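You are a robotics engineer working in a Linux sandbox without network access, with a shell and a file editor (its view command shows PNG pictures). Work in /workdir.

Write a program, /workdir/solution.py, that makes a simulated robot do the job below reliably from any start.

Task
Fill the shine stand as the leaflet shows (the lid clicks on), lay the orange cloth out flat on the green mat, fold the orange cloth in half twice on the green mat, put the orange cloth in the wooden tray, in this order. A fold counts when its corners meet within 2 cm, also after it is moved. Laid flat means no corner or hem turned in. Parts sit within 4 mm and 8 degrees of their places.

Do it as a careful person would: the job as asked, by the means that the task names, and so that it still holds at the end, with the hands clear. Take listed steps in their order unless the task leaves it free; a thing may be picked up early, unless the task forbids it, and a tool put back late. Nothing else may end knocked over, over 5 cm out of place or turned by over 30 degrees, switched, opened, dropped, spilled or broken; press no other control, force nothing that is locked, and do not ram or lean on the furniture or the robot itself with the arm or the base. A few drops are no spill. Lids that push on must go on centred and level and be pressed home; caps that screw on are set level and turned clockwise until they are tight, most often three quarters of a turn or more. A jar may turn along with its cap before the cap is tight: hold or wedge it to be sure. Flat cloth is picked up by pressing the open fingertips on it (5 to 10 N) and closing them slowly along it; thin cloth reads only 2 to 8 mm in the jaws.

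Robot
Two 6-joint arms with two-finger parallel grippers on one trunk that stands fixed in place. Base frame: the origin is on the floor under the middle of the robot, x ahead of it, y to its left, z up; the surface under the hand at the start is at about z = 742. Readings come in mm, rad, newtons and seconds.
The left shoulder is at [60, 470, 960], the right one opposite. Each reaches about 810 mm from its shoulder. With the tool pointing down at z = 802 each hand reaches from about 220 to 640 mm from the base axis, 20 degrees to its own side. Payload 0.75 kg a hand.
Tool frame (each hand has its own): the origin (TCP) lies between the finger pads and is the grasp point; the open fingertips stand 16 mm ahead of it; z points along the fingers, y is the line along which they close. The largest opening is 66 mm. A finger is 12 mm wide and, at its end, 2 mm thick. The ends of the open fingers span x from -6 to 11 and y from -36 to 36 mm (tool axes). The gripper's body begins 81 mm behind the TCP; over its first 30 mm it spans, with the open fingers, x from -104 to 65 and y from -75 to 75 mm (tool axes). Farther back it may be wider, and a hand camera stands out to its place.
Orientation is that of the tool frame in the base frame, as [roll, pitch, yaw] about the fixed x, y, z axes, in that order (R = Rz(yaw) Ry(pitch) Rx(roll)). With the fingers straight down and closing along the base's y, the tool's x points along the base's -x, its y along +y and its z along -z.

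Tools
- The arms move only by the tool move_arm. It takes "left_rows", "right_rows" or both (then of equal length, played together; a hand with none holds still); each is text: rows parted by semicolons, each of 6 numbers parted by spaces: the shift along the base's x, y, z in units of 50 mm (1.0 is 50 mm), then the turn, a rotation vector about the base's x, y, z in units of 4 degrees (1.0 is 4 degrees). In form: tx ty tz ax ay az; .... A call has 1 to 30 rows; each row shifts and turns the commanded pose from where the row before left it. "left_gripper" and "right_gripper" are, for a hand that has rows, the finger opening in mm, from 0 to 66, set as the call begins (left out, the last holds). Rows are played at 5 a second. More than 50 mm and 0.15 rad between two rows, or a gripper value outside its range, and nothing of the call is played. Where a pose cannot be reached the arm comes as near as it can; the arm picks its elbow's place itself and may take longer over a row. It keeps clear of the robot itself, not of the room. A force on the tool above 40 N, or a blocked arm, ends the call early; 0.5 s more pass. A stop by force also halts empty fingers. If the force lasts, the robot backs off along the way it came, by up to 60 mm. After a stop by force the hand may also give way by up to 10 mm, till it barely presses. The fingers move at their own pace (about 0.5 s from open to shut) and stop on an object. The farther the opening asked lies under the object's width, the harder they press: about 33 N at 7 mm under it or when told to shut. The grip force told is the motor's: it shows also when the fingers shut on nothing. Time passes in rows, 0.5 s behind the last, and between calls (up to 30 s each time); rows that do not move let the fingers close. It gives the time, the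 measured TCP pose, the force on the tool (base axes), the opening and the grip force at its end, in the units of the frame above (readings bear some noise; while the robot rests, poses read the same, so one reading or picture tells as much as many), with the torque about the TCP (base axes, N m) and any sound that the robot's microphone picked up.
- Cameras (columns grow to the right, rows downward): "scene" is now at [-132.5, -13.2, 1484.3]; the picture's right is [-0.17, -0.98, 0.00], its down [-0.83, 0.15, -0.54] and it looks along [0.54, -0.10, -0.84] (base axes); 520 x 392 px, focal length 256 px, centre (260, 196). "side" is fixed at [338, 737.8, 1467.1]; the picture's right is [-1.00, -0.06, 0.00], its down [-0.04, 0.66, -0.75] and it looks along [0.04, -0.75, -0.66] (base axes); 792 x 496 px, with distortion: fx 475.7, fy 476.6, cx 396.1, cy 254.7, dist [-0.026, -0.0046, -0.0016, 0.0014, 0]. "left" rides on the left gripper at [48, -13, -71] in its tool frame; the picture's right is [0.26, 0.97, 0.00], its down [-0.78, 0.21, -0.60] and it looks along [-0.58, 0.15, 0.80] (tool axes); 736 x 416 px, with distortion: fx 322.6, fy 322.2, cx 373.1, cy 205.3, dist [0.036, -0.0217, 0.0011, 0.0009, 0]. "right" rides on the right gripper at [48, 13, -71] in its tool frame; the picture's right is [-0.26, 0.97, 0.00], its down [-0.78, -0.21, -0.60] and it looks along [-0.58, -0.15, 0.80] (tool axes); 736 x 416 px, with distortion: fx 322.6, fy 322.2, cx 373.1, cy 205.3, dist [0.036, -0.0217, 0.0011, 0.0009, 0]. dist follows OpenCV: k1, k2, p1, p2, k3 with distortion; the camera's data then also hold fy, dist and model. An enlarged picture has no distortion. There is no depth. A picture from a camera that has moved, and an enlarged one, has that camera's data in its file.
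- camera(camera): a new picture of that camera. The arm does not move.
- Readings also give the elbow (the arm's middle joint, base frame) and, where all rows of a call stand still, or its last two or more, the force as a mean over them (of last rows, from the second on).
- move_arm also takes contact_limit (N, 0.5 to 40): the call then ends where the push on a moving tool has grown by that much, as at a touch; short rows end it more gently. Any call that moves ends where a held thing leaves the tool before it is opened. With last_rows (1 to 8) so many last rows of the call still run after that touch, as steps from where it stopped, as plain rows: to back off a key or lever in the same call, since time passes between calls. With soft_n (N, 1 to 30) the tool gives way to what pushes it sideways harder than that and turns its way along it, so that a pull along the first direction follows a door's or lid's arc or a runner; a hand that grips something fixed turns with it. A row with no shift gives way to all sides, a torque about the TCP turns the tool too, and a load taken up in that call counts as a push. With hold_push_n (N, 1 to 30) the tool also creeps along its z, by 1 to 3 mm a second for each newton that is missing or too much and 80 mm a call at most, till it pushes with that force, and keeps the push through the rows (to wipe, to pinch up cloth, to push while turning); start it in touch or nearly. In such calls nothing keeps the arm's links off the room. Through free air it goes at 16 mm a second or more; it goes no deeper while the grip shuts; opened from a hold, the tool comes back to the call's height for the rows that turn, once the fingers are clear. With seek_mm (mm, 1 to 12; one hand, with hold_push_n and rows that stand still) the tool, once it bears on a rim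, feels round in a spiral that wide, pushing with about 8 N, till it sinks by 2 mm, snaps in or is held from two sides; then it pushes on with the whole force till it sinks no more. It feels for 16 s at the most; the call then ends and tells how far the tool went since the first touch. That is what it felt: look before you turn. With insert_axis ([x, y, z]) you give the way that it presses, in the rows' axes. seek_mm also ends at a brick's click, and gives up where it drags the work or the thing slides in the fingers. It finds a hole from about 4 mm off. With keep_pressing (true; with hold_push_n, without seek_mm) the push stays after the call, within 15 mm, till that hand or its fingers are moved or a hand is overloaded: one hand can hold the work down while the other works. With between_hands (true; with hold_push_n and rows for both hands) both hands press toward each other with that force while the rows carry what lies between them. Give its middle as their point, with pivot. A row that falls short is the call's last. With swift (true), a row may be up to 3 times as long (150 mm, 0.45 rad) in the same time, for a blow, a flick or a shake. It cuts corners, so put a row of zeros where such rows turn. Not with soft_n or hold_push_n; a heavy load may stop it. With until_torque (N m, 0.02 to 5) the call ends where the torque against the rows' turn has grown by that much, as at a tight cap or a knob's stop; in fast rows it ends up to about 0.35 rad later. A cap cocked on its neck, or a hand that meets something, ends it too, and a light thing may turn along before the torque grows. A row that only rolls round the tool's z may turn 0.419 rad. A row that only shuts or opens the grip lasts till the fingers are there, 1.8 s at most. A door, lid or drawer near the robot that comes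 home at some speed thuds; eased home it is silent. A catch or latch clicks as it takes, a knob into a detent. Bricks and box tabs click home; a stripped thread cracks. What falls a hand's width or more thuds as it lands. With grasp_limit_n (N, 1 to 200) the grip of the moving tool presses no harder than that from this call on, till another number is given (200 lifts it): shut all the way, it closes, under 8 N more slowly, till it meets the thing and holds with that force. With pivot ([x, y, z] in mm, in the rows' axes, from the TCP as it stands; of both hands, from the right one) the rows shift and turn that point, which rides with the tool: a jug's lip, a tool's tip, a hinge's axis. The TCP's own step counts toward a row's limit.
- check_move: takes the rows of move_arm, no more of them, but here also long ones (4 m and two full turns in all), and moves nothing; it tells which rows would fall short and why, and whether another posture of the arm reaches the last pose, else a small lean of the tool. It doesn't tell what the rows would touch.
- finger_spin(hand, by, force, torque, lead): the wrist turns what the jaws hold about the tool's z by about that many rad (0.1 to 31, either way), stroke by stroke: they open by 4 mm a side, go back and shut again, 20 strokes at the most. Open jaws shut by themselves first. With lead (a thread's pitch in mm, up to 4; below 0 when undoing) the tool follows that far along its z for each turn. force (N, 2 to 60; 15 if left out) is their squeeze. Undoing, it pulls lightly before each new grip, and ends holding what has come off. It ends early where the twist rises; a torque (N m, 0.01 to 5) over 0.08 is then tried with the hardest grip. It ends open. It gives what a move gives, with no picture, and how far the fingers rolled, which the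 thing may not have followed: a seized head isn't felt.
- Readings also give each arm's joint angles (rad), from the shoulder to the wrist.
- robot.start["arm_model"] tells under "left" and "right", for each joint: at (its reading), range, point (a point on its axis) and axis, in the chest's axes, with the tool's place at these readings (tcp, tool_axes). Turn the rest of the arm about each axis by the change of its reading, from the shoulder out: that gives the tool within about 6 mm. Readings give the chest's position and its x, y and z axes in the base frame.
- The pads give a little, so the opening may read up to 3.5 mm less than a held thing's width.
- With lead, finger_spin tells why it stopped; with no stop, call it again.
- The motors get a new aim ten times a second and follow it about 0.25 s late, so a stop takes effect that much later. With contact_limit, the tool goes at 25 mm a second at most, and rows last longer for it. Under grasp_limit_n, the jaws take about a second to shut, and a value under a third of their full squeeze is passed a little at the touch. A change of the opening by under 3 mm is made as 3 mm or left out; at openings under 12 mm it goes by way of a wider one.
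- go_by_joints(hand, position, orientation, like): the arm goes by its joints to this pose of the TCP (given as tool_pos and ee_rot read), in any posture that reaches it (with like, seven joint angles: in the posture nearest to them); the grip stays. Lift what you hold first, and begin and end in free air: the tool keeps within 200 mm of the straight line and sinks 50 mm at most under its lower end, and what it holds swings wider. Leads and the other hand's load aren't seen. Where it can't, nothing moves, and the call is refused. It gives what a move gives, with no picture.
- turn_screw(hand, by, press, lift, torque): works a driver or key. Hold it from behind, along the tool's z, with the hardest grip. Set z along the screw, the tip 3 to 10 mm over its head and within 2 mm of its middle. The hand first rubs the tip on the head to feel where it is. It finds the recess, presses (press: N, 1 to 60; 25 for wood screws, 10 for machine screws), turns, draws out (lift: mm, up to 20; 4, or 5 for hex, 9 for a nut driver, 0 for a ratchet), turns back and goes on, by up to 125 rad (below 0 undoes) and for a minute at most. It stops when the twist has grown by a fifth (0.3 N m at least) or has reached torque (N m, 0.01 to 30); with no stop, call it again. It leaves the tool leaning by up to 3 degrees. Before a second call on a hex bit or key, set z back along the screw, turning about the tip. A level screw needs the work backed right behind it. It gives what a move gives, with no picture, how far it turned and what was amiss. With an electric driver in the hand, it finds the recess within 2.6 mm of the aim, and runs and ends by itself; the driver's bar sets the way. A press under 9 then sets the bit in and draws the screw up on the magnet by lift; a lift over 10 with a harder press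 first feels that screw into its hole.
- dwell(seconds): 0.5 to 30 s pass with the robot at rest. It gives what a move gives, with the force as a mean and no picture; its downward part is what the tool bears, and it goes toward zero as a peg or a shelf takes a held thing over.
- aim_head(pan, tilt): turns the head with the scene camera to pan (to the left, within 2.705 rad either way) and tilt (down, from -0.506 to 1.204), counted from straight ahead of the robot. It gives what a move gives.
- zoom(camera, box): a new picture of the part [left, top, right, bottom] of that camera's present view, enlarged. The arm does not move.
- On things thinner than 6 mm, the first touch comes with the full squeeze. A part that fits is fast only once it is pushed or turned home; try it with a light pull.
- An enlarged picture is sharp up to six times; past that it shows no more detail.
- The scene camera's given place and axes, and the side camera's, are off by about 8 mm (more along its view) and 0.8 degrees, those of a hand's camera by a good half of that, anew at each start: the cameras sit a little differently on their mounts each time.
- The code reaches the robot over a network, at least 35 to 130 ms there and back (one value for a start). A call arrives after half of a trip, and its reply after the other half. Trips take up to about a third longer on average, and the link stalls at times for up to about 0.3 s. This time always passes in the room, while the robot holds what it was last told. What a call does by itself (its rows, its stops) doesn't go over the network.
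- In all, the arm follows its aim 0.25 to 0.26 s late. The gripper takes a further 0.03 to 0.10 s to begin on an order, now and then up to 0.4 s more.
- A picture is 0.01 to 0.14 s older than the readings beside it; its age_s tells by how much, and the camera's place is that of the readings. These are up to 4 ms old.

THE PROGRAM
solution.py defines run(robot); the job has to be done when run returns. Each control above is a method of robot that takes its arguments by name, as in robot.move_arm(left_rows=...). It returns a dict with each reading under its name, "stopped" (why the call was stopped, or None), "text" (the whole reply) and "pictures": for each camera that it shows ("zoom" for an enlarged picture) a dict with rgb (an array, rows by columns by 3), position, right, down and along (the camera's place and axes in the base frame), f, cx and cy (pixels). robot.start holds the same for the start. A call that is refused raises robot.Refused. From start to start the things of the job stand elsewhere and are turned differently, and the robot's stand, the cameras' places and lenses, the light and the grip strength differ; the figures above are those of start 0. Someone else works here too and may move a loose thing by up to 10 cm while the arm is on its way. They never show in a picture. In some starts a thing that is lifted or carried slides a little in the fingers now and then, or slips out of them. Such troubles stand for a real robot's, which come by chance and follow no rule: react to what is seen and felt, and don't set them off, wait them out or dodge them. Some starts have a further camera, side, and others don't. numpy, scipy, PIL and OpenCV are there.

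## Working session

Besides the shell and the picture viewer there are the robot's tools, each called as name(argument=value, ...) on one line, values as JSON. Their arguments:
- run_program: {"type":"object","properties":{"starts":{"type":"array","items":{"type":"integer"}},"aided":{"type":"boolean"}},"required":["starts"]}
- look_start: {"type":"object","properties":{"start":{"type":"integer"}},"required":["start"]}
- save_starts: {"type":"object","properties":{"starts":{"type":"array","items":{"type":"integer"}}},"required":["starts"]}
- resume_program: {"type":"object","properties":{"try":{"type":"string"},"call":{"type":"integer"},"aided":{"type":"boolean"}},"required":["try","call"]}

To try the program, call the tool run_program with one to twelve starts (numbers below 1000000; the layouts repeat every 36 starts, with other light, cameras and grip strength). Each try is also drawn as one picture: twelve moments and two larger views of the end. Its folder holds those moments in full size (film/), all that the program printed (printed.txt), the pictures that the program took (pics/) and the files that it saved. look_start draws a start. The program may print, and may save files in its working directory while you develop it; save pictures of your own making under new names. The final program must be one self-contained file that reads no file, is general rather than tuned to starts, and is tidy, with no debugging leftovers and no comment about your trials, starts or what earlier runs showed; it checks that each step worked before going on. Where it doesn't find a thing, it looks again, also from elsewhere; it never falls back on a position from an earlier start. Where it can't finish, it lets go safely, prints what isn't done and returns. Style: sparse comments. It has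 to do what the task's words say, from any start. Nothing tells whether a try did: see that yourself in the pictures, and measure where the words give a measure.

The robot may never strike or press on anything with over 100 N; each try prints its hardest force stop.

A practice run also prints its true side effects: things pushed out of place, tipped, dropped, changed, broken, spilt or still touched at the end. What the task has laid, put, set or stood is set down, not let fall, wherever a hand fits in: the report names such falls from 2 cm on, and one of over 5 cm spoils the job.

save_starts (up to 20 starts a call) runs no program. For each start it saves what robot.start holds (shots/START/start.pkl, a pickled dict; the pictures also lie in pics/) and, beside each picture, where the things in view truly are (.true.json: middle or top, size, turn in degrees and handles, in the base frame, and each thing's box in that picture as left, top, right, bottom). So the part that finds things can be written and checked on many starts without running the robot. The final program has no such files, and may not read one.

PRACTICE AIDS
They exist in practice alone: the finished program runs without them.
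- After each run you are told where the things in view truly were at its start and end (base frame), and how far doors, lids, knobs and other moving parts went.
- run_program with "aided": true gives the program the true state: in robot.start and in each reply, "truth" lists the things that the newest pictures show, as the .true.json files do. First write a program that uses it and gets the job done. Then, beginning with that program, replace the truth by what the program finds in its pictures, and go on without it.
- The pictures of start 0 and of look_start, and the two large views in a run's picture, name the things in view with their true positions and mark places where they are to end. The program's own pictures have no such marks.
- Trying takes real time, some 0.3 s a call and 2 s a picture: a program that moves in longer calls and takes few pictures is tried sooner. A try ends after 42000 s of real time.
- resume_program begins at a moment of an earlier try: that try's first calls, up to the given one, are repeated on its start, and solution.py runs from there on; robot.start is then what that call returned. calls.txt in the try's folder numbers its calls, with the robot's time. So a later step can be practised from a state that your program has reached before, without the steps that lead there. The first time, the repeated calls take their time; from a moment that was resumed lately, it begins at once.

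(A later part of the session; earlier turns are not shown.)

```bash
cd /workdir && cat src/cloth.py
```

```text
from devlib import *
from calib import *
from clothvis import *
from things import *
from pair import *

# ---------------------------------------------------------------- handling the cloth

BITE, INSET = 36.0, 16.0  # how much cloth a pinch takes up, and how far from a corner it is made
HOLDING = 0.8  # least jaw reading with cloth between the fingers
SCOOP = 42.0  # the least slope at which the hand clears the mat
P = dict(dy=-12, turn=-0.3, over=5, roll1=35, k=0, second=(245, 90), o=56, deep=27, x=24, yaw=-78, roll=35, maxroll=55, lx=30, ly=18, lz=(42, 56), lroll=0, tilt=24, px=-1, py=2)


class Mishap(Trouble):
    """Something that a new attempt may put right."""


def hem_frame(a, b):
    """The frame between two points, with a on its +y side."""
    return Pose(at_height((a + b) / 2, MAT_Z), rot_z(heading(a - b) - np.pi / 2))


def touching(arm, tip, yaw):
    axes = arm.easy_tool(tip + FINGERTIP[2] * UP, yaw).R
    return Pose(tip - axes @ FINGERTIP + 6 * abs(axes[2, 0]) * UP, axes)


def scooping(frame, spot, roll=0.0, opening=0.0, slope=SCOOP, yaw=0.0):
    """The hand pointing along the frame's y and down, with its lower fingertip at spot."""
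    roll, slope, yaw = np.radians([roll, slope, yaw])
    axes = frame.R @ rot_z(yaw) @ rot([-np.pi / 2 - slope, 0, 0]) @ rot_z(np.pi + roll)
    return Pose(frame.apply(spot) - axes @ (FINGERTIP - [0, opening / 2, 0]), axes)


class Hem:
    """An edge of the cloth between the two hands; the x of its frames points into the cloth."""

    def __init__(self, rig, span):
        self.rig, self.span = rig, span

    def at(self, frame, x, z, roll=0.0, wider=0.0):
        half = (self.span + wider) / 2
        return hands_at(self.rig.arms, frame, [[x, half, z], [x, -half, z]], np.radians(roll))

    def go(self, *stations, **options):
        go(self.rig, *stations, **options)

    def carry(self, frame, *places, **options):
        carry(self.rig, *(self.at(frame, *place) for place in places), **options)

    def leave(self, frame, x):
        self.go(self.at(frame, x, 70), self.at(frame, x, 150, wider=40), step=25)
        self.rig.park()


def go(rig, *stations, **options):
    if not rig.move({arm: [station[arm] for station in stations] for arm in stations[0]}, **options):
        raise Mishap("a move was cut short")


def carry(rig, *stations, **options):
    go(rig, *stations, **options)
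    if min(arm.opening for arm in stations[0]) < HOLDING:
        raise Mishap("the cloth slipped out of the fingers")


def raised(station, height):
    return {arm: pose.shifted(height * UP) for arm, pose in station.items()}


class Folding:
    def __init__(self, rig, mat):
        self.rig, self.mat = rig, mat
        self.left, self.right = rig.arms
        Rig.tc = lambda _: true_corners(self)  # DEV

    def see(self, point=None, radius=330, height=2):
        return see_cloth(self.rig, self.mat, point, radius, height)

    def press(self, shape, station, force):
        """Sets the fingertips on the cloth, unless it has been moved."""
        rig = self.rig
        go(rig, raised(station, 16))
        rig.settle(raised(station, 14), 1.5, 3)
        if shape and not shape.still_in(rig.head_view(shape.centre, 260), self.mat):
            raise Mishap("the cloth was moved")
        go(rig, station, step=5, free=False)
        go(rig, station, rows=2, push=-force * UP)

    def pinch(self, shape, station, force=7.0, sweep=0.0):
        self.press(shape, station, force)
        station = {arm: pose.shifted(sweep) for arm, pose in station.items()}
        go(self.rig, station, rows=2, push=-force * UP, grip=0, grasp_limit_n=200)
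        try:
            carry(self.rig, raised(station, 33), step=15)
        except Mishap:
            raise Mishap("the pinch missed")
        finally: st(self.rig, 'lift', *station)  # DEV

    def spread(self, shape):
        """Lifts the cloth by its two near corners and lays it down from the far end."""
        rig, mat = self.rig, self.mat
        corners = [corner for corner in shape.corners if corner.angle < 2 and corner.bluntness < 5]
        pairs = [(a, b) for a in corners for b in corners if 230 < (b.index - a.index) % len(shape.edge) < 340]
        pair = min(pairs, key=lambda pair: pair[0].p[0] + pair[1].p[0] - pair[0].p[1] + pair[1].p[1])
        grips = {}
        for arm, corner, side in zip(rig.arms, pair, (1, -1)):
            frame = Pose(corner.p, rot_z(corner.inward + side * np.pi / 4))
            grips[arm] = hand_at(arm, frame, [BITE / 2 - 2, -side * INSET, 1.5], side)
        go(rig, raised(grips, 110), grip=BITE + 4)
        self.pinch(shape, grips)
        hem = Hem(rig, CLOTH_WIDTH - 2 * INSET - 4)
        remote = np.interp(norm((mat.p - self.left.shoulder)[:2]), [720, 790], [0, 1])
        frame = mat @ Pose([max(-222 + 17 * remote, 247 - mat.p[0]), -3, 0], rot_z(0.17 * remote))
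        start = frame @ Pose([0, 12, 0])
        aside = start.local(self.left.shoulder) - [0, hem.span / 2, 0]
        far = min(392, aside[0] + np.sqrt(790 ** 2 - aside[1] ** 2))
        hem.carry(start, (170, 200), (230, 350), (far, 346), step=30, rest=7)
        hem.go(hem.at(start, far, 329), hem.at(start, far - 60, 274), hem.at(frame, 66, 40), step=25)
        hem.carry(frame, (41, 12), step=20)
        hem.carry(frame, (BITE, 1.5), rows=2, free=False)
        hem.go(hem.at(frame, BITE, 1.5), push=-3 * UP)
        hem.go(hem.at(frame, 12, 1.5), grip=44, rows=2, push=-3 * UP)
        hem.leave(frame, 12)
        return self.see()

    def fold_once(self, shape):
        """Lifts the near hem, lays the far one down in front, and brings the near one back onto it."""
        left, right = (corner.p for corner in shape.extremes()[:2])
        frame, hem, x = hem_frame(left, right), Hem(self.rig, norm(left - right) - 2 * INSET), BITE / 2 - 2
        hem.go(hem.at(frame, x, 150, wider=60), hem.at(frame, x, 70, wider=10), grip=BITE + 4)
        self.pinch(shape, hem.at(frame, x, 1.5))
        hem.span -= 3
        hem.carry(frame, (110, 170), (130, 300), (120, 352), step=30)
        place = Pose([360, min(-60, self.mat.p[1] + 50), MAT_Z], self.mat.R)
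        hang, half = CLOTH_LENGTH - BITE, CLOTH_LENGTH / 2
        hem.carry(place, (-85, hang + 40), step=30, rest=5)
        # The hanging hem is brushed along the mat, so that it cannot tuck under.
        hem.carry(place, (-85, hang + 24), (33, hang - 25), (half + 8, hang - half + 12), step=25, rest=2)
        laid = self.see(place.p, 200)
        ends = [laid.corner_toward(place, (-1, side)).p for side in (1, -1)]
        note(self, 'lay1', laid, place, ends)  # DEV
        frame = hem_frame(*ends) @ Pose([-P['over'], P['dy'], 0], rot_z(np.radians(P['turn'])))
        hem.carry(frame, (120, 108), (79, 76, 17), (50, 44, 35), step=18)
        hem.carry(frame, (28, 16.5, 35), step=8)
        hem.go(hem.at(frame, 28, 16.5, 35), grip=44)
        hem.go({arm: arm.aim.shifted(-35 * arm.aim.R[:, 2]) for arm in self.rig.arms}, step=12)
        hem.leave(frame, 40)
        return self.see(place.apply([60, 0, 0]), 210, 4)

    def turn(self, shape):
        """Slides the folded cloth round under two fingertips till its hems lie to the right."""
        rig, mat = self.rig, self.mat
        left, right = (corner.p for corner in shape.extremes()[P['k']:][:2])
        half = np.array([148, 88, 0])
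        start = Pose(left, rot_z(heading(right - left))) @ Pose(half)
        near = 295
        goal = at_height([376, 0.5 * mat.p[1] - 80], MAT_Z) + half

        def on(part):
            axes = rot_z(start.yaw * (1 - part))
            reach = np.abs(axes) @ half
            x, y, _ = start.p + part * (goal - start.p)
            frame = Pose([max(x, near + reach[0]), min(y, mat.p[1] + 222 - reach[1]), MAT_Z], axes) if part else start
            return {arm: touching(arm, frame.apply([*spot, 3] - half), frame.yaw + np.pi / 4)
                    for arm, spot in zip(rig.arms, ((26, 95), P['second']))}

        go(rig, raised(on(0), 120), grip=0)
        self.press(shape, on(0), 6)
        go(rig, *map(on, np.linspace(0, 1, 25)[1:]), push=-6 * UP, rest=1)
        go(rig, raised(on(1), 20), raised(on(1), 120), step=20)
        rig.park()
        return self.see(goal, 230, 3)

    def dev(self, name, frame):  # DEV
        view = hand_view(self.rig, self.right); cv2.imwrite('v_%s.png' % name, view.rgb[..., ::-1]); keep(name, view, frame, true_corners(self), self.right.pose)  # DEV
        snap(self.rig, 'h' + name, frame.apply([10, 80, 20]), 130)  # DEV
        log('TR', name, I(frame.local(true_corners(self))), 'tip', I(frame.local(self.right.pose.apply(FINGERTIP))), 'lag', I(self.right.aim.twist_to(self.right.pose)[:3]), 'F', I(self.right.force), [round(a.opening, 1) for a in self.rig.arms])  # DEV

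    def pinching(self, frame, spot, roll=0.0, tilt=0.0):
        return hand_at(self.left, frame, spot, 1, *np.radians([roll, tilt]))

    def take_end(self, shape):
        """Lifts the near end by its fold, slips a finger under it and follows the edge to the corners."""
        rig, left, right = self.rig, self.left, self.right
        spine, near, far, _ = (corner.p for corner in shape.extremes())
        laid = self.place = Pose(near, rot_z(heading(far - near)))
        end, span, _ = laid.local(spine) - [0, 20, 0]
        go(rig, {left: self.pinching(laid, [end + 16, span, 120])}, grip=BITE + 4)
        self.pinch(shape, {left: self.pinching(laid, [end + 16, span, 2.5], -5)}, 7, 20 * laid.R[:, 0])
        for height in P['lz']:
            carry(rig, {left: self.pinching(laid, [end + P['lx'], span - P['ly'], height], P['lroll'], P['tilt'])}, step=15)
            lifted = self.see(near, 120, 0)
            found = lifted.corner_toward(laid, (-0.6, -1))
            corner = self.place = Pose(found.p, laid.R); note(self, 'up', lifted, corner)
            edge = corner.local(lifted.edge[(found.index - np.arange(150)) % len(lifted.edge)])
            x, y, _ = edge[np.argmax(edge[:, 0] > 47)] - [24, 0, 0]
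            top = corner.local(left.aim.apply(FINGERTIP))
            log('TR enter', I([x, y]), 'span', round(span), 'left', I(top), 'was', I(corner.local(near)))  # DEV
            if top[1] - y > 45:
                break

        def tracing(x, y, z=9, yaw=P['yaw'], slope=36, roll=P['roll']):
            return scooping(corner, [x, y, z], roll, P['o'], slope, yaw)

        rig.jump(right, tracing(0, -20, 110, -42, 25, 0), True)
        go(rig, {right: tracing(-8, 0, 45, -65, 40, 15)}, {right: tracing(-4, y, 22, slope=48)}, grip=P['o'], step=15)
        rig.settle({right: tracing(x - 16, y + 4, slope=46)}, 2, 2)
        self.dev('t0', corner)  # DEV
        go(rig, {right: tracing(x, y + 7, slope=41)}, {right: tracing(x + 29, y + 11)}, step=8)
        self.dev('t1', corner)  # DEV
        go(rig, {left: self.pinching(corner, [top[0] - 3, span - 10, 42], 10, 10), right: tracing(40, 40, 7, -60, roll=0)}, step=5)
        self.dev('t2', corner)  # DEV
        go(rig, {left: self.pinching(corner, [top[0] - 7, span - 5, 34]), right: tracing(P['x'], P['deep'], 6, 0, SCOOP, 0)}, rows=12)
        self.dev('t3', corner)  # DEV
        carry(rig, {right: scooping(corner, [P['x'], P['deep'], 6], 0, P['o'] / 2)}, rows=2, grip=0, grasp_limit_n=200)
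        self.dev('shut', corner)  # DEV
        held = self.see(corner.p, 110, 21)
        ray = held.view.pose.p - at_height(held.corner_toward(corner, (-1, -1)).p, MAT_Z + 21)
        eye, ray = right.pose.local(held.view.pose.p), ray @ right.pose.R
        aside, _, deep = (eye - ray * eye[1] / ray[1] - FINGERTIP) * [1, 1, -1]
        log('TR held', I([aside, deep]), I((right.pose.local(true_corners(self))[[0, 3]] - FINGERTIP) * [1, 1, -1])); note(self, 'held', held, corner)  # DEV
        return corner, span, min(aside, 5 + 0.72 * aside), np.clip(deep, 12, 28)

    def fold_again(self, shape):
        """Lifts the near end, lays the far one down in front, and brings the near one back onto it."""
        rig, left, right = self.rig, self.left, self.right
        near = shape.extremes()[1].p
        corner, span, aside, deep = self.take_end(shape)

        def both(frame, x, z, roll=90, lean=0):
            upright = np.sin(np.radians(roll))
            return {left: self.pinching(frame, [x, span - deep - 8, z - 10 * upright], lean),
                    right: scooping(frame, [x, 0, z], min(roll, P['maxroll']), 0, SCOOP - 31 * upright ** 2)}

        start = Pose([min(self.mat.p[0] - 110, 370), near[1] + 12, MAT_Z], corner.R)
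        hang, half = 300 - aside, 150
        carry(rig, both(corner @ Pose([0, 30, 0]), 40, 60, 30), both(start, 90, 200, 75), both(start, 80, hang + 35), step=25)
        carry(rig, both(start, -85, hang + 40), step=30, rest=5)
        carry(rig, both(start, -85, hang + 24), both(start, 33, hang - 25), both(start, half + 8, hang - half + 12), step=25, rest=2)
        laid = self.see(start.apply([30, 30, 0]), 120, 3)
        goal = self.place = laid.square_corner(corner, (-1, -1)); note(self, 'apex', laid, goal)
        place, r = goal @ Pose([aside - P['px'], deep + P['py'], 0]), half + 2 - aside
        carry(rig, both(place, 0.55 * r, 0.78 * r, 65), both(place, 0.27 * r, 0.52 * r, 40, 17),
              both(place, 0.09 * r, 0.29 * r, 22, 35), both(place, 3, 20, 10, 35), step=15)
        self.dev('over', goal)  # DEV
        go(rig, {left: left.aim}, grip=44)
        go(rig, {left: left.aim.shifted(-35 * left.aim.R[:, 2])}, {left: both(place, 20, 120)[left]}, step=12)
        rig.park(left)
        rig.settle({right: scooping(place, [0, 0, 14], 10)}, 1.0, 3)
        self.dev('set', goal); snap(rig, 'hset', goal.p, 100)  # DEV
        go(rig, {right: scooping(place, [0, 0, 14], 10, 14)}, grip=14)
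        go(rig, {right: scooping(place, [0, -45, 16], 10, 14)}, step=6)
        go(rig, {right: scooping(place, [0, -70, 100], 10, 14)})
        rig.park()
        return self.see(goal.apply([75, 85, 0]), 170, 6)
```

```bash
cd /workdir && cat src/pair.py src/clothvis.py
```

```text
from core import *
from clear import *

# ---------------------------------------------------------------- two hands on one hem

TILTS, ROLLS = np.radians(np.arange(-78, 79, 2.0)), np.radians(np.arange(-78, 79, 2.0))


def lean_costs(arm, tip, frame, side, tilt, roll):
    """For each tilt along the hem, the cost of the best lean across it with which the arm reaches tip."""
    tilts, rolls = np.meshgrid(TILTS, ROLLS, indexing="ij")
    back = np.stack([np.cos(tilts) * np.sin(rolls), np.sin(tilts), np.cos(tilts) * np.cos(rolls)], -1) @ frame.R.T
    excess = arm.overreach(tip + (HAND + FINGERTIP[2]) * back, -back)
    level = 400 if tip[2] < MAT_Z + 8 else 1
    weights = (1, level) if side % 2 else (level, 1)
    cost = weights[0] * (tilts - tilt) ** 2 + weights[1] * (rolls - roll) ** 2 + 10 * excess
    return cost.min(1), ROLLS[cost.argmin(1)]


def finger_pose(frame, tip, side, tilt, roll):
    """The tool with its fingertips at tip and its bracket turned by side right angles from the frame's x."""
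    axes = frame.R @ rot_y(roll) @ rot([-tilt, 0, 0]) @ rot_z(side * np.pi / 2) @ TOOL_DOWN
    return Pose(tip - axes @ FINGERTIP + 6 * abs(axes[2, 0]) * UP, axes)


def hand_at(arm, frame, spot, side, roll=0.0, tilt=0.0):
    tip = frame.apply(spot)
    costs, rolls = lean_costs(arm, tip, frame, side, tilt, roll)
    return finger_pose(frame, tip, side, TILTS[costs.argmin()], rolls[costs.argmin()])


def hands_at(arms, frame, spots, roll=0.0, sides=(1, -1), tilts=(0, 0)):
    """Poses for the hands on the frame's +y and -y side, leaning no more than reach and room ask."""
    tips = frame.apply(spots)
    height = tips[:, 2].min() - MAT_Z
    (first, rolls_a), (second, rolls_b) = (lean_costs(arm, tip, frame, side, tilt, roll)
                                           for arm, tip, side, tilt in zip(arms, tips, sides, tilts))
    a, b = np.meshgrid(TILTS, TILTS, indexing="ij")
    room = norm(tips[0] - tips[1]) * np.cos((a + b) / 2) + np.where(a > b, 90, 220) * (a - b) - 146
    room -= 45 * (sides[0] == sides[1])
    grazing = np.maximum(np.maximum(a, -b) - 0.55 - height / 150, 0)
    i, j = np.unravel_index((first[:, None] + second + 0.02 * np.maximum(-room, 0) + 50 * grazing).argmin(), a.shape)
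    return {arms[0]: finger_pose(frame, tips[0], sides[0], TILTS[i], rolls_a[i]),
            arms[1]: finger_pose(frame, tips[1], sides[1], TILTS[j], rolls_b[j])}
from core import *
from calib import *

# ---------------------------------------------------------------- seeing the cloth

CLOTH_WIDTH, CLOTH_LENGTH = 290.0, 350.0


def chroma(rgb):
    logs = np.log(blur(rgb, 0.8) + 8)
    return logs[..., :2] - logs[..., 1:]


def cloth_mask(view, mat):
    """Orange on the mat, and where it goes on past the mat's edge."""
    pixels = np.stack(np.meshgrid(*map(np.arange, view.size)), -1)
    beyond = np.abs(mat.local(view.on_level(pixels, MAT_Z))[..., :2]).max(-1) - MAT_HALF
    tint = chroma(view.rgb)
    red, light = tint[..., 0], blur(view.rgb[..., 0], 0.8)
    sure = cv2.erode(largest_blob((beyond < -4) & (red > 0.2) & (tint[..., 1] > 0.25)), disc(3)) > 0
    if sure.sum() < 200:
        return None
    cloth, bright = np.median(red[sure]), np.median(light[sure])
    rim = (beyond > 4) & (beyond < 14) & (light > 0.4 * bright)
    wood = np.percentile(red[rim], 40) if rim.any() else 0.4 * cloth
    green = (beyond < -4) & (red < -0.2)
    dull = np.median(light[green]) if green.any() else 0.3 * bright
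    on_mat = (beyond < -1.5) & (red > 0.08) & ((light > (bright + dull) / 2) | (red > 0.6 * cloth))
    off_mat = (beyond < 90) & (red > 0.3 * wood + 0.7 * cloth) & (light > 0.75 * bright)
    mask = cv2.morphologyEx((on_mat | off_mat).astype(np.uint8), cv2.MORPH_OPEN, disc(1))
    labels = cv2.connectedComponents(mask)[1]
    return ndimage.binary_fill_holes(labels == np.bincount(labels[sure & (mask > 0)]).argmax())


def even_outline(view, mask, z):
    """The mask's outline at height z, anticlockwise, a point to the millimetre."""
    points = view.on_level(ndimage.gaussian_filter1d(outline(mask), 0.8, axis=0, mode="wrap"), z)
    if cv2.contourArea(points[:, :2].astype(np.float32), True) < 0:
        points = points[::-1]
    points = np.r_[points, points[:1]]
    run = np.r_[0, np.cumsum(norm(np.diff(points, axis=0)))]
    return np.stack([np.interp(np.arange(0, run[-1]), run, column) for column in points.T], -1)


class Corner:
    """A corner of an outline, from straight lines fitted to either side of it."""

    def __init__(self, edge, index, span=32):
        self.index = index
        lines = []
        for side in (-1, 1):
            points = edge[(index + side * np.arange(6, span)) % len(edge), :2]
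            direction = np.linalg.svd(points - points.mean(0))[2][0]
            lines.append((points.mean(0), direction * np.sign(direction @ (points[-1] - points[0]))))
        (a, u), (b, v) = lines
        self.angle = np.arccos(np.clip(u @ v, -1, 1))
        self.inward = heading(u + v)
        meet = a + u * np.linalg.lstsq(np.c_[u, -v], b - a, rcond=None)[0][0]
        self.p = at_height(meet if norm(meet - edge[index, :2]) < 7 else edge[index], MAT_Z)
        self.bluntness = norm(meet - edge[index, :2])


class ClothShape:
    def __init__(self, view, mask, z=MAT_Z + 2):
        self.view, self.mask = view, mask
        self.edge = edge = even_outline(view, mask, z)
        flat = edge[:, :2].astype(np.float32)
        self.area = cv2.contourArea(flat)
        moments = cv2.moments(flat)
        self.centre = np.array([moments["m10"] / moments["m00"], moments["m01"] / moments["m00"], MAT_Z])
        before, after = unit(edge - np.roll(edge, 16, 0)), unit(np.roll(edge, -16, 0) - edge)
        turn = np.arctan2(np.cross(before, after)[:, 2], (before * after).sum(1))
        sharp = (turn == ndimage.maximum_filter1d(turn, 31, mode="wrap")) & (turn > 0.8)
        self.corners = [Corner(edge, index) for index in np.flatnonzero(sharp)]

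    def box(self):
        """The smallest box round the cloth: its pose, turned least from the base's axes, and its sides."""
        centre, size, angle = cv2.minAreaRect(self.edge[:, :2].astype(np.float32))
        yaw = wrap(np.radians(angle), np.pi / 2)
        swapped = abs(np.sin(np.radians(angle) - yaw)) > 0.5
        return Pose(at_height(centre, MAT_Z), rot_z(yaw)), np.array(size[::-1] if swapped else size)

    def corner_toward(self, frame, way):
        return Corner(self.edge, (frame.local(self.edge)[:, :2] @ way).argmax())

    def square_corner(self, frame, way):
        """The corner toward way, from the edges' run a little farther off, where no crease stands up."""
        rough = Pose(self.corner_toward(frame, way).p, frame.R)
        x, y = (rough.local(self.edge)[:, :2] * way).T
        end, hem = (abs(y + 60) < 20) & (x > -35), (abs(x + 30) < 12) & (y > -25)
        if min(end.sum(), hem.sum()) < 10:
            return rough
        return rough @ Pose([way[0] * np.median(x[end]), way[1] * np.median(y[hem]), 0])

    def extremes(self):
        """The outermost corners: near left, near right, far right, far left."""
        return [self.corner_toward(self.box()[0], way) for way in ((-1, 1), (-1, -1), (1, -1), (1, 1))]

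    def edge_at(self, frame, x):
        """The outline's point at x on the frame's +y side."""
        local = frame.local(self.edge)
        return at_height(frame.apply([x, (local[:, 1] - 9 * np.maximum(np.abs(local[:, 0] - x) - 5, 0)).max(), 0]), MAT_Z)

    def chord(self, frame, x, inset, other_inset):
        """Points at x, a little inside the outline on the frame's +y and -y side."""
        turned = frame @ Pose(np.zeros(3), rot_z(np.pi))
        return self.edge_at(frame, x) - inset * frame.R[:, 1], self.edge_at(turned, -x) + other_inset * frame.R[:, 1]

    def still_in(self, view, mat):
        """Whether a new picture, in which the arms may hide much, has the outline in the same place."""
        outward = np.cross(unit(np.roll(self.edge, -6, 0) - np.roll(self.edge, 6, 0)), UP)
        points = np.array([self.edge - 4 * outward, self.edge + 4 * outward])
        points = points[:, np.abs(mat.local(points[1])[:, :2]).max(1) < MAT_HALF - 3]
        red = sample(chroma(view.rgb), view.project(points))[..., 0] * [[1], [-1]]
        log('still', (red > 0.25).sum(), (red < -0.25).sum())  # DEV
        return (red < -0.25).sum() < 25 + 0.05 * (red > 0.25).sum()


def see_cloth(rig, mat, point=None, radius=330, height=2):
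    for _ in range(2):
        view = rig.head_view(mat.p - [25, 0, 0] if point is None else point, radius)
        mask = cloth_mask(view, mat)
        if mask is not None:
            return ClothShape(view, mask, MAT_Z + height)
        point, radius = None, 450
    raise Trouble("the cloth was not found on the mat")
```

```bash
cd /workdir && cat src/core.py
```

```text
import copy

import cv2
import numpy as np
from scipy import ndimage
from scipy.optimize import least_squares
from scipy.spatial.transform import Rotation

# ---------------------------------------------------------------- geometry (mm, rad)

UP = np.array([0.0, 0.0, 1.0])
TOOL_DOWN = np.diag([-1.0, 1.0, -1.0])
POSE_SCALE = np.array([1, 1, 1, 0.003, 0.003, 0.003])
MAT_Z = 742.0
TABLE_Z = MAT_Z - 2


def rot(vector):
    return cv2.Rodrigues(np.asarray(vector, float))[0]


def rotvec(matrix):
    return Rotation.from_matrix(matrix).as_rotvec()


def rot_y(angle):
    c, s = np.cos(angle), np.sin(angle)
    return np.array([[c, 0, s], [0, 1, 0], [-s, 0, c]])


def rot_z(angle):
    c, s = np.cos(angle), np.sin(angle)
    return np.array([[c, -s, 0], [s, c, 0], [0, 0, 1]])


def norm(vector):
    return np.linalg.norm(vector, axis=-1)


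def unit(vector):
    vector = np.asarray(vector, float)
    return vector / (norm(vector)[..., None] + 1e-12)


def wrap(angle, period=2 * np.pi):
    return (angle + period / 2) % period - period / 2


def heading(vector):
    return np.arctan2(vector[1], vector[0])


def towards(angle):
    return np.array([np.cos(angle), np.sin(angle), 0.0])


def at_height(point, z):
    return np.array([point[0], point[1], z], float)


def meet_level(origin, rays, z):
    return origin + rays * ((z - origin[2]) / np.minimum(rays[..., 2], -0.02))[..., None]


def segment(a, b, count):
    """Points along a line, and its direction at each."""
    a, b = np.array(a, float), np.array(b, float)
    steps = (np.arange(count)[:, None] + 0.5) / count
    return a + steps * (b - a), np.tile(unit(b - a), (count, 1))


def join(curves):
    return [np.concatenate(column) for column in zip(*curves)]


def rectangle(centre, half_x, half_y, count, trim=0.0):
    signs = np.array([[1, 1, 0], [-1, 1, 0], [-1, -1, 0], [1, -1, 0]])
    corners = centre + signs * [half_x, half_y, 0]
    return join(segment(a + trim * unit(b - a), b - trim * unit(b - a), count)
                for a, b in zip(corners, np.roll(corners, -1, 0)))


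def circle(centre, radius, count):
    a = np.arange(count) * 2 * np.pi / count
    return (centre + radius * np.c_[np.cos(a), np.sin(a), 0 * a],
            np.c_[-np.sin(a), np.cos(a), 0 * a])


def box_distance(points, half, radius):
    """Signed distance in the plane from a rectangle that is grown by radius."""
    out = np.abs(points[..., :2]) - half
    return norm(np.maximum(out, 0)) + np.minimum(out.max(-1), 0) - radius


class Pose:
    def __init__(self, position, axes=None):
        self.p = np.array(position, float)
        self.R = np.eye(3) if axes is None else axes

    def __matmul__(self, other):
        return Pose(self.apply(other.p), self.R @ other.R)

    def apply(self, points):
        return np.asarray(points, float) @ self.R.T + self.p

    def local(self, points):
        return (np.asarray(points, float) - self.p) @ self.R

    def inverse(self):
        return Pose(-self.p @ self.R, self.R.T)

    def shifted(self, shift):
        return Pose(self.p + shift, self.R)

    def moved(self, twist):
        return Pose(self.p + twist[:3], rot(twist[3:6]) @ self.R)

    def twist_to(self, other):
        return np.r_[other.p - self.p, rotvec(other.R @ self.R.T)]

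    @property
    def yaw(self):
        return heading(self.R[:, 1]) - np.pi / 2


class Trouble(Exception):
    """A step that could not be done."""


# ---------------------------------------------------------------- pictures

class View:
    """A picture with the camera that took it."""

    def __init__(self, picture):
        self.rgb = picture["rgb"]
        u, _, v = np.linalg.svd(np.c_[picture["right"], picture["down"], picture["along"]])
        self.pose = Pose(picture["position"], u @ v)
        self.focal = np.array([picture["f"], picture.get("fy", picture["f"])])
        self.centre = np.array([picture["cx"], picture["cy"]]) - 0.5
        self.dist = np.array(picture.get("dist", np.zeros(5)), float)
        self.size = np.array(self.rgb.shape[1::-1])
        self.hidden = np.zeros(self.rgb.shape[:2], np.uint8)

    def placed(self, pose):
        view = copy.copy(self)
        view.pose = pose
        return view

    def moved(self, twist):
        return self.placed(self.pose.moved(twist))

    def project(self, points):
        local = self.pose.local(points)
        depth = np.maximum(local[..., 2], 1e-3)
        x, y = local[..., 0] / depth, local[..., 1] / depth
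        if self.dist.any():
            k1, k2, p1, p2, k3 = self.dist
            r = np.minimum(x * x + y * y, 2.2)
            gain = 1 + r * (k1 + r * (k2 + r * k3))
            a, b = np.clip(x, -2, 2), np.clip(y, -2, 2)
            x = x * gain + 2 * p1 * a * b + p2 * (r + 2 * a * a)
            y = y * gain + p1 * (r + 2 * b * b) + 2 * p2 * a * b
        return np.stack([x, y], -1) * self.focal + self.centre

    def rays(self, pixels):
        flat = (np.asarray(pixels, float) - self.centre) / self.focal
        if self.dist.any():
            flat = cv2.undistortPoints(flat.reshape(-1, 1, 2), np.eye(3), self.dist).reshape(flat.shape)
        return np.concatenate([flat, np.ones(flat.shape[:-1] + (1,))], -1) @ self.pose.R.T

    def on_level(self, pixels, z):
        return meet_level(self.pose.p, self.rays(pixels), z)

    def inside(self, pixels, margin=0):
        return ((pixels >= margin) & (pixels <= self.size - 1 - margin)).all(-1)

    def scale(self, points):
        """Pixels to the millimetre."""
        return self.focal[0] / np.maximum(self.pose.local(points)[..., 2], 1.0)

    def across(self, points, tangents):
        """Pixels of points on a curve, and the curve's normals in the picture."""
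        pixels = self.project(points)
        along = unit(self.project(points + 0.2 * tangents) - pixels)
        return pixels, np.c_[-along[:, 1], along[:, 0]]


def sample(image, pixels):
    shape = pixels.shape[:-1]
    grid = np.clip(pixels, -9999, 9999).reshape(-1, shape[-1], 2).astype(np.float32)
    values = cv2.remap(image, grid[..., 0], grid[..., 1], cv2.INTER_LINEAR, borderMode=cv2.BORDER_REPLICATE)
    return values.reshape(shape + image.shape[2:])


def blur(image, sigma):
    return cv2.GaussianBlur(image.astype(np.float32), (0, 0), sigma)


def disc(radius):
    return cv2.getStructuringElement(cv2.MORPH_ELLIPSE, (2 * int(radius) + 1,) * 2)


def profiles(image, pixels, normals, offsets, spread=(0,)):
    """The image across a curve at each of its pixels, averaged a little along it."""
    along = np.c_[normals[:, 1], -normals[:, 0]][:, None]
    lines = pixels[:, None] + offsets[:, None] * normals[:, None]
    return np.mean([sample(image, lines + step * along) for step in spread], 0)


def peaks(scores, offsets):
    """Offset and height of the highest peak in each row."""
    best = np.clip(scores.argmax(1), 1, len(offsets) - 2)
    a, b, c = (scores[np.arange(len(scores)), best + k] for k in (-1, 0, 1))
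    part = np.clip(0.5 * (a - c) / np.minimum(a - 2 * b + c, -1e-9), -1, 1)
    return offsets[best] + part * (offsets[1] - offsets[0]), np.where((b >= a) & (b >= c), b, 0)


def greenness(rgb):
    smooth = blur(rgb, 0.7) + 6
    red, green, blue = np.moveaxis(smooth, -1, 0)
    return (green - red - 2 * np.maximum(blue - 1.15 * green, 0)) / (green + red)


def largest_blob(mask):
    count, labels, stats, _ = cv2.connectedComponentsWithStats(mask.astype(np.uint8))
    if count < 2:
        return np.zeros(mask.shape, np.uint8)
    return (labels == 1 + stats[1:, cv2.CC_STAT_AREA].argmax()).astype(np.uint8)


def outline(mask):
    contours = cv2.findContours(mask.astype(np.uint8), cv2.RETR_EXTERNAL, cv2.CHAIN_APPROX_NONE)[0]
    return max(contours, key=cv2.contourArea)[:, 0].astype(float)


def solve(residuals, start, scale, **options):
    """Robust least squares with steps sized by scale."""
    scale = np.asarray(scale, float)

    def jacobian(x):
        here = residuals(x)
        return np.array([(residuals(x + step) - here) / step.sum() for step in np.diag(scale * 0.1)]).T

    options = {"loss": "soft_l1", "max_nfev": 25, "xtol": 1e-4, "ftol": 1e-5, **options}
    return least_squares(residuals, start, jacobian, x_scale=scale, **options)


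# ---------------------------------------------------------------- arms

UPPER_ARM, ELBOW_OFFSET, FOREARM, HAND = 305.85, 0.196, 300.0, 200.0
STIFFNESS = np.array([300e3, 300e3, 220e3, 100e3, 100e3, 30e3])  # N mm / rad
FINGERTIP = np.array([3.0, 0.0, 16.0])
# Calibration: joint zeros, camera shift and turn on its mount, shift of the shoulder.
CALIBRATION_SPREAD = np.array([0.025, 0.01, 0.01, 0.05, 0.04, 0.05, 4, 4, 4, 0.008, 0.008, 0.008, 14, 14, 2.5])


class Arm:
    def __init__(self, side, start):
        self.side = side
        model = start["arm_model"][side]
        self.shoulder = np.round(np.add(model["point"][1], start["chest position"]))
        self.sense = np.sign(model["axis"][0][2])
        self.limits = np.delete(model["range"], 2, 0)
        self.calibration = np.zeros(15)
        # How far each joint's command has to lead it while it turns backward, and forward.
        self.lead = np.array([[-3, -26, -23, -4, -5, -8], [3, -4, 0, 4, 5, 8]]) / 1000
        self.drift = np.zeros(6)
        self.push = np.zeros(3)
        self.read(start)
        self.mount_as_read = self.reading.inverse() @ View(start["pictures"][side]).pose
        self.command = self.reading
        self.aim = self.pose

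    def read(self, reply):
        axes = Rotation.from_euler("xyz", reply[self.side + "_ee_rot"]).as_matrix()
        self.reading = Pose(reply[self.side + "_tool_pos"], axes)
        self.cocked = reply[self.side + "_joint angles"][5] < 0  # the wrist is bent back
        self.joints = self.inverse(self.reading)
        self.opening = reply[self.side + "_opening"]
        self.force = np.array(reply.get(self.side + "_mean force", reply[self.side + "_force"]))

    def chain(self, q):
        """Tool pose, and a point and the direction of each joint's axis."""
        waist = rot_z(self.sense * q[0])
        elbow = self.shoulder + waist @ rot_y(q[1] + ELBOW_OFFSET) @ UP * UPPER_ARM
        forearm = waist @ rot_y(q[1] + q[2]) @ rot_z(self.sense * q[3])
        wrist = elbow + forearm[:, 2] * FOREARM
        axes = forearm @ rot_y(q[4]) @ rot_z(self.sense * q[5])
        points = [self.shoulder, self.shoulder, elbow, wrist, wrist, wrist]
        directions = [self.sense * UP, waist[:, 1], waist[:, 1], self.sense * forearm[:, 2],
                      forearm[:, 1], self.sense * axes[:, 2]]
        return Pose(wrist + axes[:, 2] * HAND, axes), np.array(points), np.array(directions)

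    def forward(self, q):
        return self.chain(q)[0]

    def inverse(self, pose):
        wrist = pose.p - pose.R[:, 2] * HAND - self.shoulder
        span = min(norm(wrist), UPPER_ARM + FOREARM - 0.01)
        lift = np.arccos((span ** 2 + UPPER_ARM ** 2 - FOREARM ** 2) / (2 * span * UPPER_ARM))
        bend = np.arccos((span ** 2 - UPPER_ARM ** 2 - FOREARM ** 2) / (2 * UPPER_ARM * FOREARM))
        q0 = heading(wrist)
        q1 = np.arctan2(norm(wrist[:2]), wrist[2]) - lift - ELBOW_OFFSET
        q2 = bend + ELBOW_OFFSET
        m = (rot_z(q0) @ rot_y(q1 + q2)).T @ pose.R
        q3, q4, q5 = heading(m[:, 2]), np.arccos(np.clip(m[2, 2], -1, 1)), np.arctan2(m[2, 1], -m[2, 0])
        if self.cocked:
            q3, q4, q5 = wrap(q3 + np.pi), -q4, wrap(q5 + np.pi)
        return np.array([self.sense * q0, q1, q2, self.sense * q3, q4, self.sense * q5])

    def true_pose(self, q, calibration):
        return self.forward(q + calibration[:6]).shifted(calibration[12:])

    def mount(self, calibration):
        return self.mount_as_read.moved(calibration[6:12])

    def camera(self, q, calibration):
        return self.true_pose(q, calibration) @ self.mount(calibration)

    @property
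    def pose(self):
        return self.true_pose(self.joints, self.calibration)

    def joints_for(self, pose):
        return self.inverse(pose.shifted(-self.calibration[12:])) - self.calibration[:6]

    def reaches(self, pose, margin=12.0):
        wrist = pose.p - pose.R[:, 2] * HAND - self.calibration[12:]
        return norm(wrist - self.shoulder) < UPPER_ARM + FOREARM - margin

    def overreach(self, wrists, ways):
        """By about how many mm the wrist's places, with the tool along ways, lie beyond easy reach."""
        wrists = wrists - self.shoulder - self.calibration[12:]
        span, out = norm(wrists), unit(wrists * [1, 1, 0])
        lift = np.arccos(np.minimum(span / (UPPER_ARM + FOREARM), 1))
        pitch = np.arccos(wrists[..., 2] / span)
        forearm = out * np.sin(pitch + lift)[..., None] + UP * np.cos(pitch + lift)[..., None]
        bend = np.arccos(np.clip((forearm * ways).sum(-1), -1, 1))
        return np.max([0 * span, span - UPPER_ARM - FOREARM + 17, 200 * (0.2 - bend),
                       150 * (pitch - lift - ELBOW_OFFSET - self.calibration[1] - self.limits[1, 1] + 0.04)], 0)

    def can_take(self, pose):
        q = self.joints_for(pose)
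        return (self.reaches(pose) and q[4] > 0.25
                and (q > self.limits[:, 0] + 0.08).all() and (q < self.limits[:, 1] - 0.08).all())

    def outward(self, point):
        return heading(np.asarray(point) - self.shoulder)

    def tool(self, point, yaw, lean=0.0):
        """The tool at point, turned by yaw, its fingers leaning away from the shoulder."""
        out = self.outward(point)
        return Pose(point, rot_z(out) @ rot_y(-lean) @ rot_z(yaw - out) @ TOOL_DOWN)

    @property
    def home(self):
        return self.tool(self.shoulder + [230, 0, 70], 0.0)

    def easy_tool(self, point, yaw, lean=0.0):
        """Like tool, but leaning further where the arm would not reach."""
        while lean < 1.5 and not self.reaches(self.tool(point, yaw, lean), 25):
            lean += 0.03
        return self.tool(point, yaw, lean)

    def give(self, pose):
        """How far each joint yields to a force at the tool."""
        _, points, directions = self.chain(self.joints_for(pose))
        return np.cross(directions, pose.p - points) / STIFFNESS[:, None]

    def straining(self, pose, force):
        """The pose to aim at so as to push with force while held at pose."""
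        return self.true_pose(self.joints_for(pose) + self.give(pose) @ force, self.calibration)

    def row(self, pose, push):
        """The next row, allowing for the sag, friction and give of the joints."""
        q, levers = self.joints_for(pose), self.give(pose)
        change = q - self.joints_for(self.aim) + levers @ (push - self.push)
        self.drift = np.clip(self.drift + change / 0.0015, -1, 1)
        backward, forward = self.lead[0] - [0, 0.02 * (np.sin(q[1]) - 0.2), 0, 0, 0, 0], self.lead[1]
        lead = backward + (forward - backward) * (self.drift + 1) / 2
        twist = self.command.twist_to(self.forward(q + lead + levers @ push))
        twist /= max(1, norm(twist[:3]) / 49.5, norm(twist[3:]) / 0.148)
        self.command, self.aim, self.push = self.command.moved(twist), pose, push
        return " ".join("%.5f" % v for v in np.r_[twist[:3] / 50, np.degrees(twist[3:]) / 4])

    def learn(self):
        """Adapts the leads to what a move in free air fell short by."""
        miss = np.clip(self.joints_for(self.aim) - self.joints, -0.008, 0.008)
        self.lead += 0.45 * miss * np.array([self.drift < -0.7, self.drift > 0.7])

    def restart(self, command):
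        self.aim, self.command, self.push, self.drift = self.pose, command, np.zeros(3), np.zeros(6)

    def line(self, start, goal, count):
        """Poses along a straight line; the tool turns the way that the wrist allows."""
        def split(pose):
            swing = np.cross(-UP, pose.R[:, 2])
            swing = unit(swing) * np.arccos(np.clip(-pose.R[2, 2], -1, 1))
            out = self.outward(pose.p)
            return np.r_[pose.p, swing, out + wrap(Pose(pose.p, rot(-swing) @ pose.R).yaw - out)]

        a, b = split(start), split(goal)
        count = max(count, int(np.ceil(norm((b - a)[3:]) / 0.125)))
        return [Pose(v[:3], rot(v[3:6]) @ rot_z(v[6]) @ TOOL_DOWN) for v in np.linspace(a, b, count + 1)[1:]]


class Rig:
    """The robot, in a frame in which the mat lies level."""

    def __init__(self, robot):
        self.robot = robot
        self.left, self.right = self.arms = [Arm(side, robot.start) for side in ("left", "right")]
        self.head = None
        self.reply = robot.start
        self.snaps = 0

    def take(self, reply):
        self.reply = reply
        self.snaps += any(line.startswith("heard") and ("snap" in line or "click" in line)
                          for line in reply["text"].splitlines())
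        for arm in self.arms:
            arm.read(reply)
        return reply

    def play(self, paths, grip=None, push=None, free=True, **options):
        """Plays equally long lists of poses; each hand's push (N) goes over to push on the way."""
        count = len(next(iter(paths.values())))
        pushes = {arm: np.linspace(arm.push, np.zeros(3) if push is None else push, count + 1)[1:] for arm in paths}
        for first in range(0, count, 30):
            call = dict(options)
            for arm, poses in paths.items():
                rows = map(arm.row, poses[first:first + 30], pushes[arm][first:first + 30])
                call[arm.side + "_rows"] = ";".join(rows)
                if grip is not None:
                    call[arm.side + "_gripper"] = float(grip[arm] if isinstance(grip, dict) else grip)
            reply = self.take(self.robot.move_arm(**call))
            if reply["stopped"] or "out of reach" in reply["text"]:
                for arm in paths:
                    self.jump(arm, arm.pose.shifted(2 * UP), arm.cocked)
                return False
        if free and push is None:
            for arm in paths:
                arm.learn()
        return True

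    def move(self, routes, step=40.0, rows=1, rest=0, **options):
        """Moves each hand through its list of poses in straight lines, step mm a row."""
        paths = {arm: [arm.aim] for arm in routes}
        for goals in zip(*routes.values()):
            legs = [(arm, paths[arm][-1], goal) for arm, goal in zip(routes, goals)]
            count = max(len(arm.line(a, b, max(rows, int(np.ceil(norm(b.p - a.p) / step))))) for arm, a, b in legs)
            for arm, a, b in legs:
                paths[arm] += arm.line(a, b, count)
        return self.play({arm: path[1:] + path[-1:] * rest for arm, path in paths.items()}, **options)

    def settle(self, goals, tolerance=1.0, tries=4):
        """Corrects the hands in free air until they are at their goals."""
        for _ in range(tries):
            off = [arm for arm, goal in goals.items()
                   if norm(arm.pose.twist_to(goal) * [1, 1, 0.5, 50, 50, 20]) > tolerance]
            if not off:
                break
            for arm in off:
                arm.aim, arm.drift = arm.pose, np.zeros(6)
            self.move({arm: [goals[arm]] for arm in off}, step=10, rest=1)

    def jump(self, arm, pose, cocked=False):
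        """An absolute move, after which the commanded pose is known."""
        arm.cocked = cocked
        q = arm.joints_for(pose) + arm.lead.mean(0)
        command = arm.forward(q)
        try:
            done = not self.take(self.robot.go_by_joints(
                hand=arm.side, position=command.p.tolist(), like=np.insert(q, 2, 0).tolist(),
                orientation=Rotation.from_matrix(command.R).as_euler("xyz").tolist()))["stopped"]
        except self.robot.Refused:
            done = False
            arm.read(self.reply)
        arm.restart(command if done else arm.reading)
        return done

    def park(self, *arms):
        for arm in arms or self.arms:
            if arm.cocked:
                self.jump(arm, arm.home)
        self.move({arm: [arm.home] for arm in arms or self.arms})

    def head_view(self, point, radius):
        """An enlarged picture from the head that reaches radius mm to each side of point."""
        size = self.head.size
        half = np.minimum(radius * self.head.scale(point) * size / size[0], size / 2)
        centre = np.clip(self.head.project(point), half, size - half)
        box = [float(v) for v in np.r_[centre - half, centre + half]]
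        return View(self.robot.zoom(camera="scene", box=box)["pictures"]["zoom"]).placed(self.head.pose)
```

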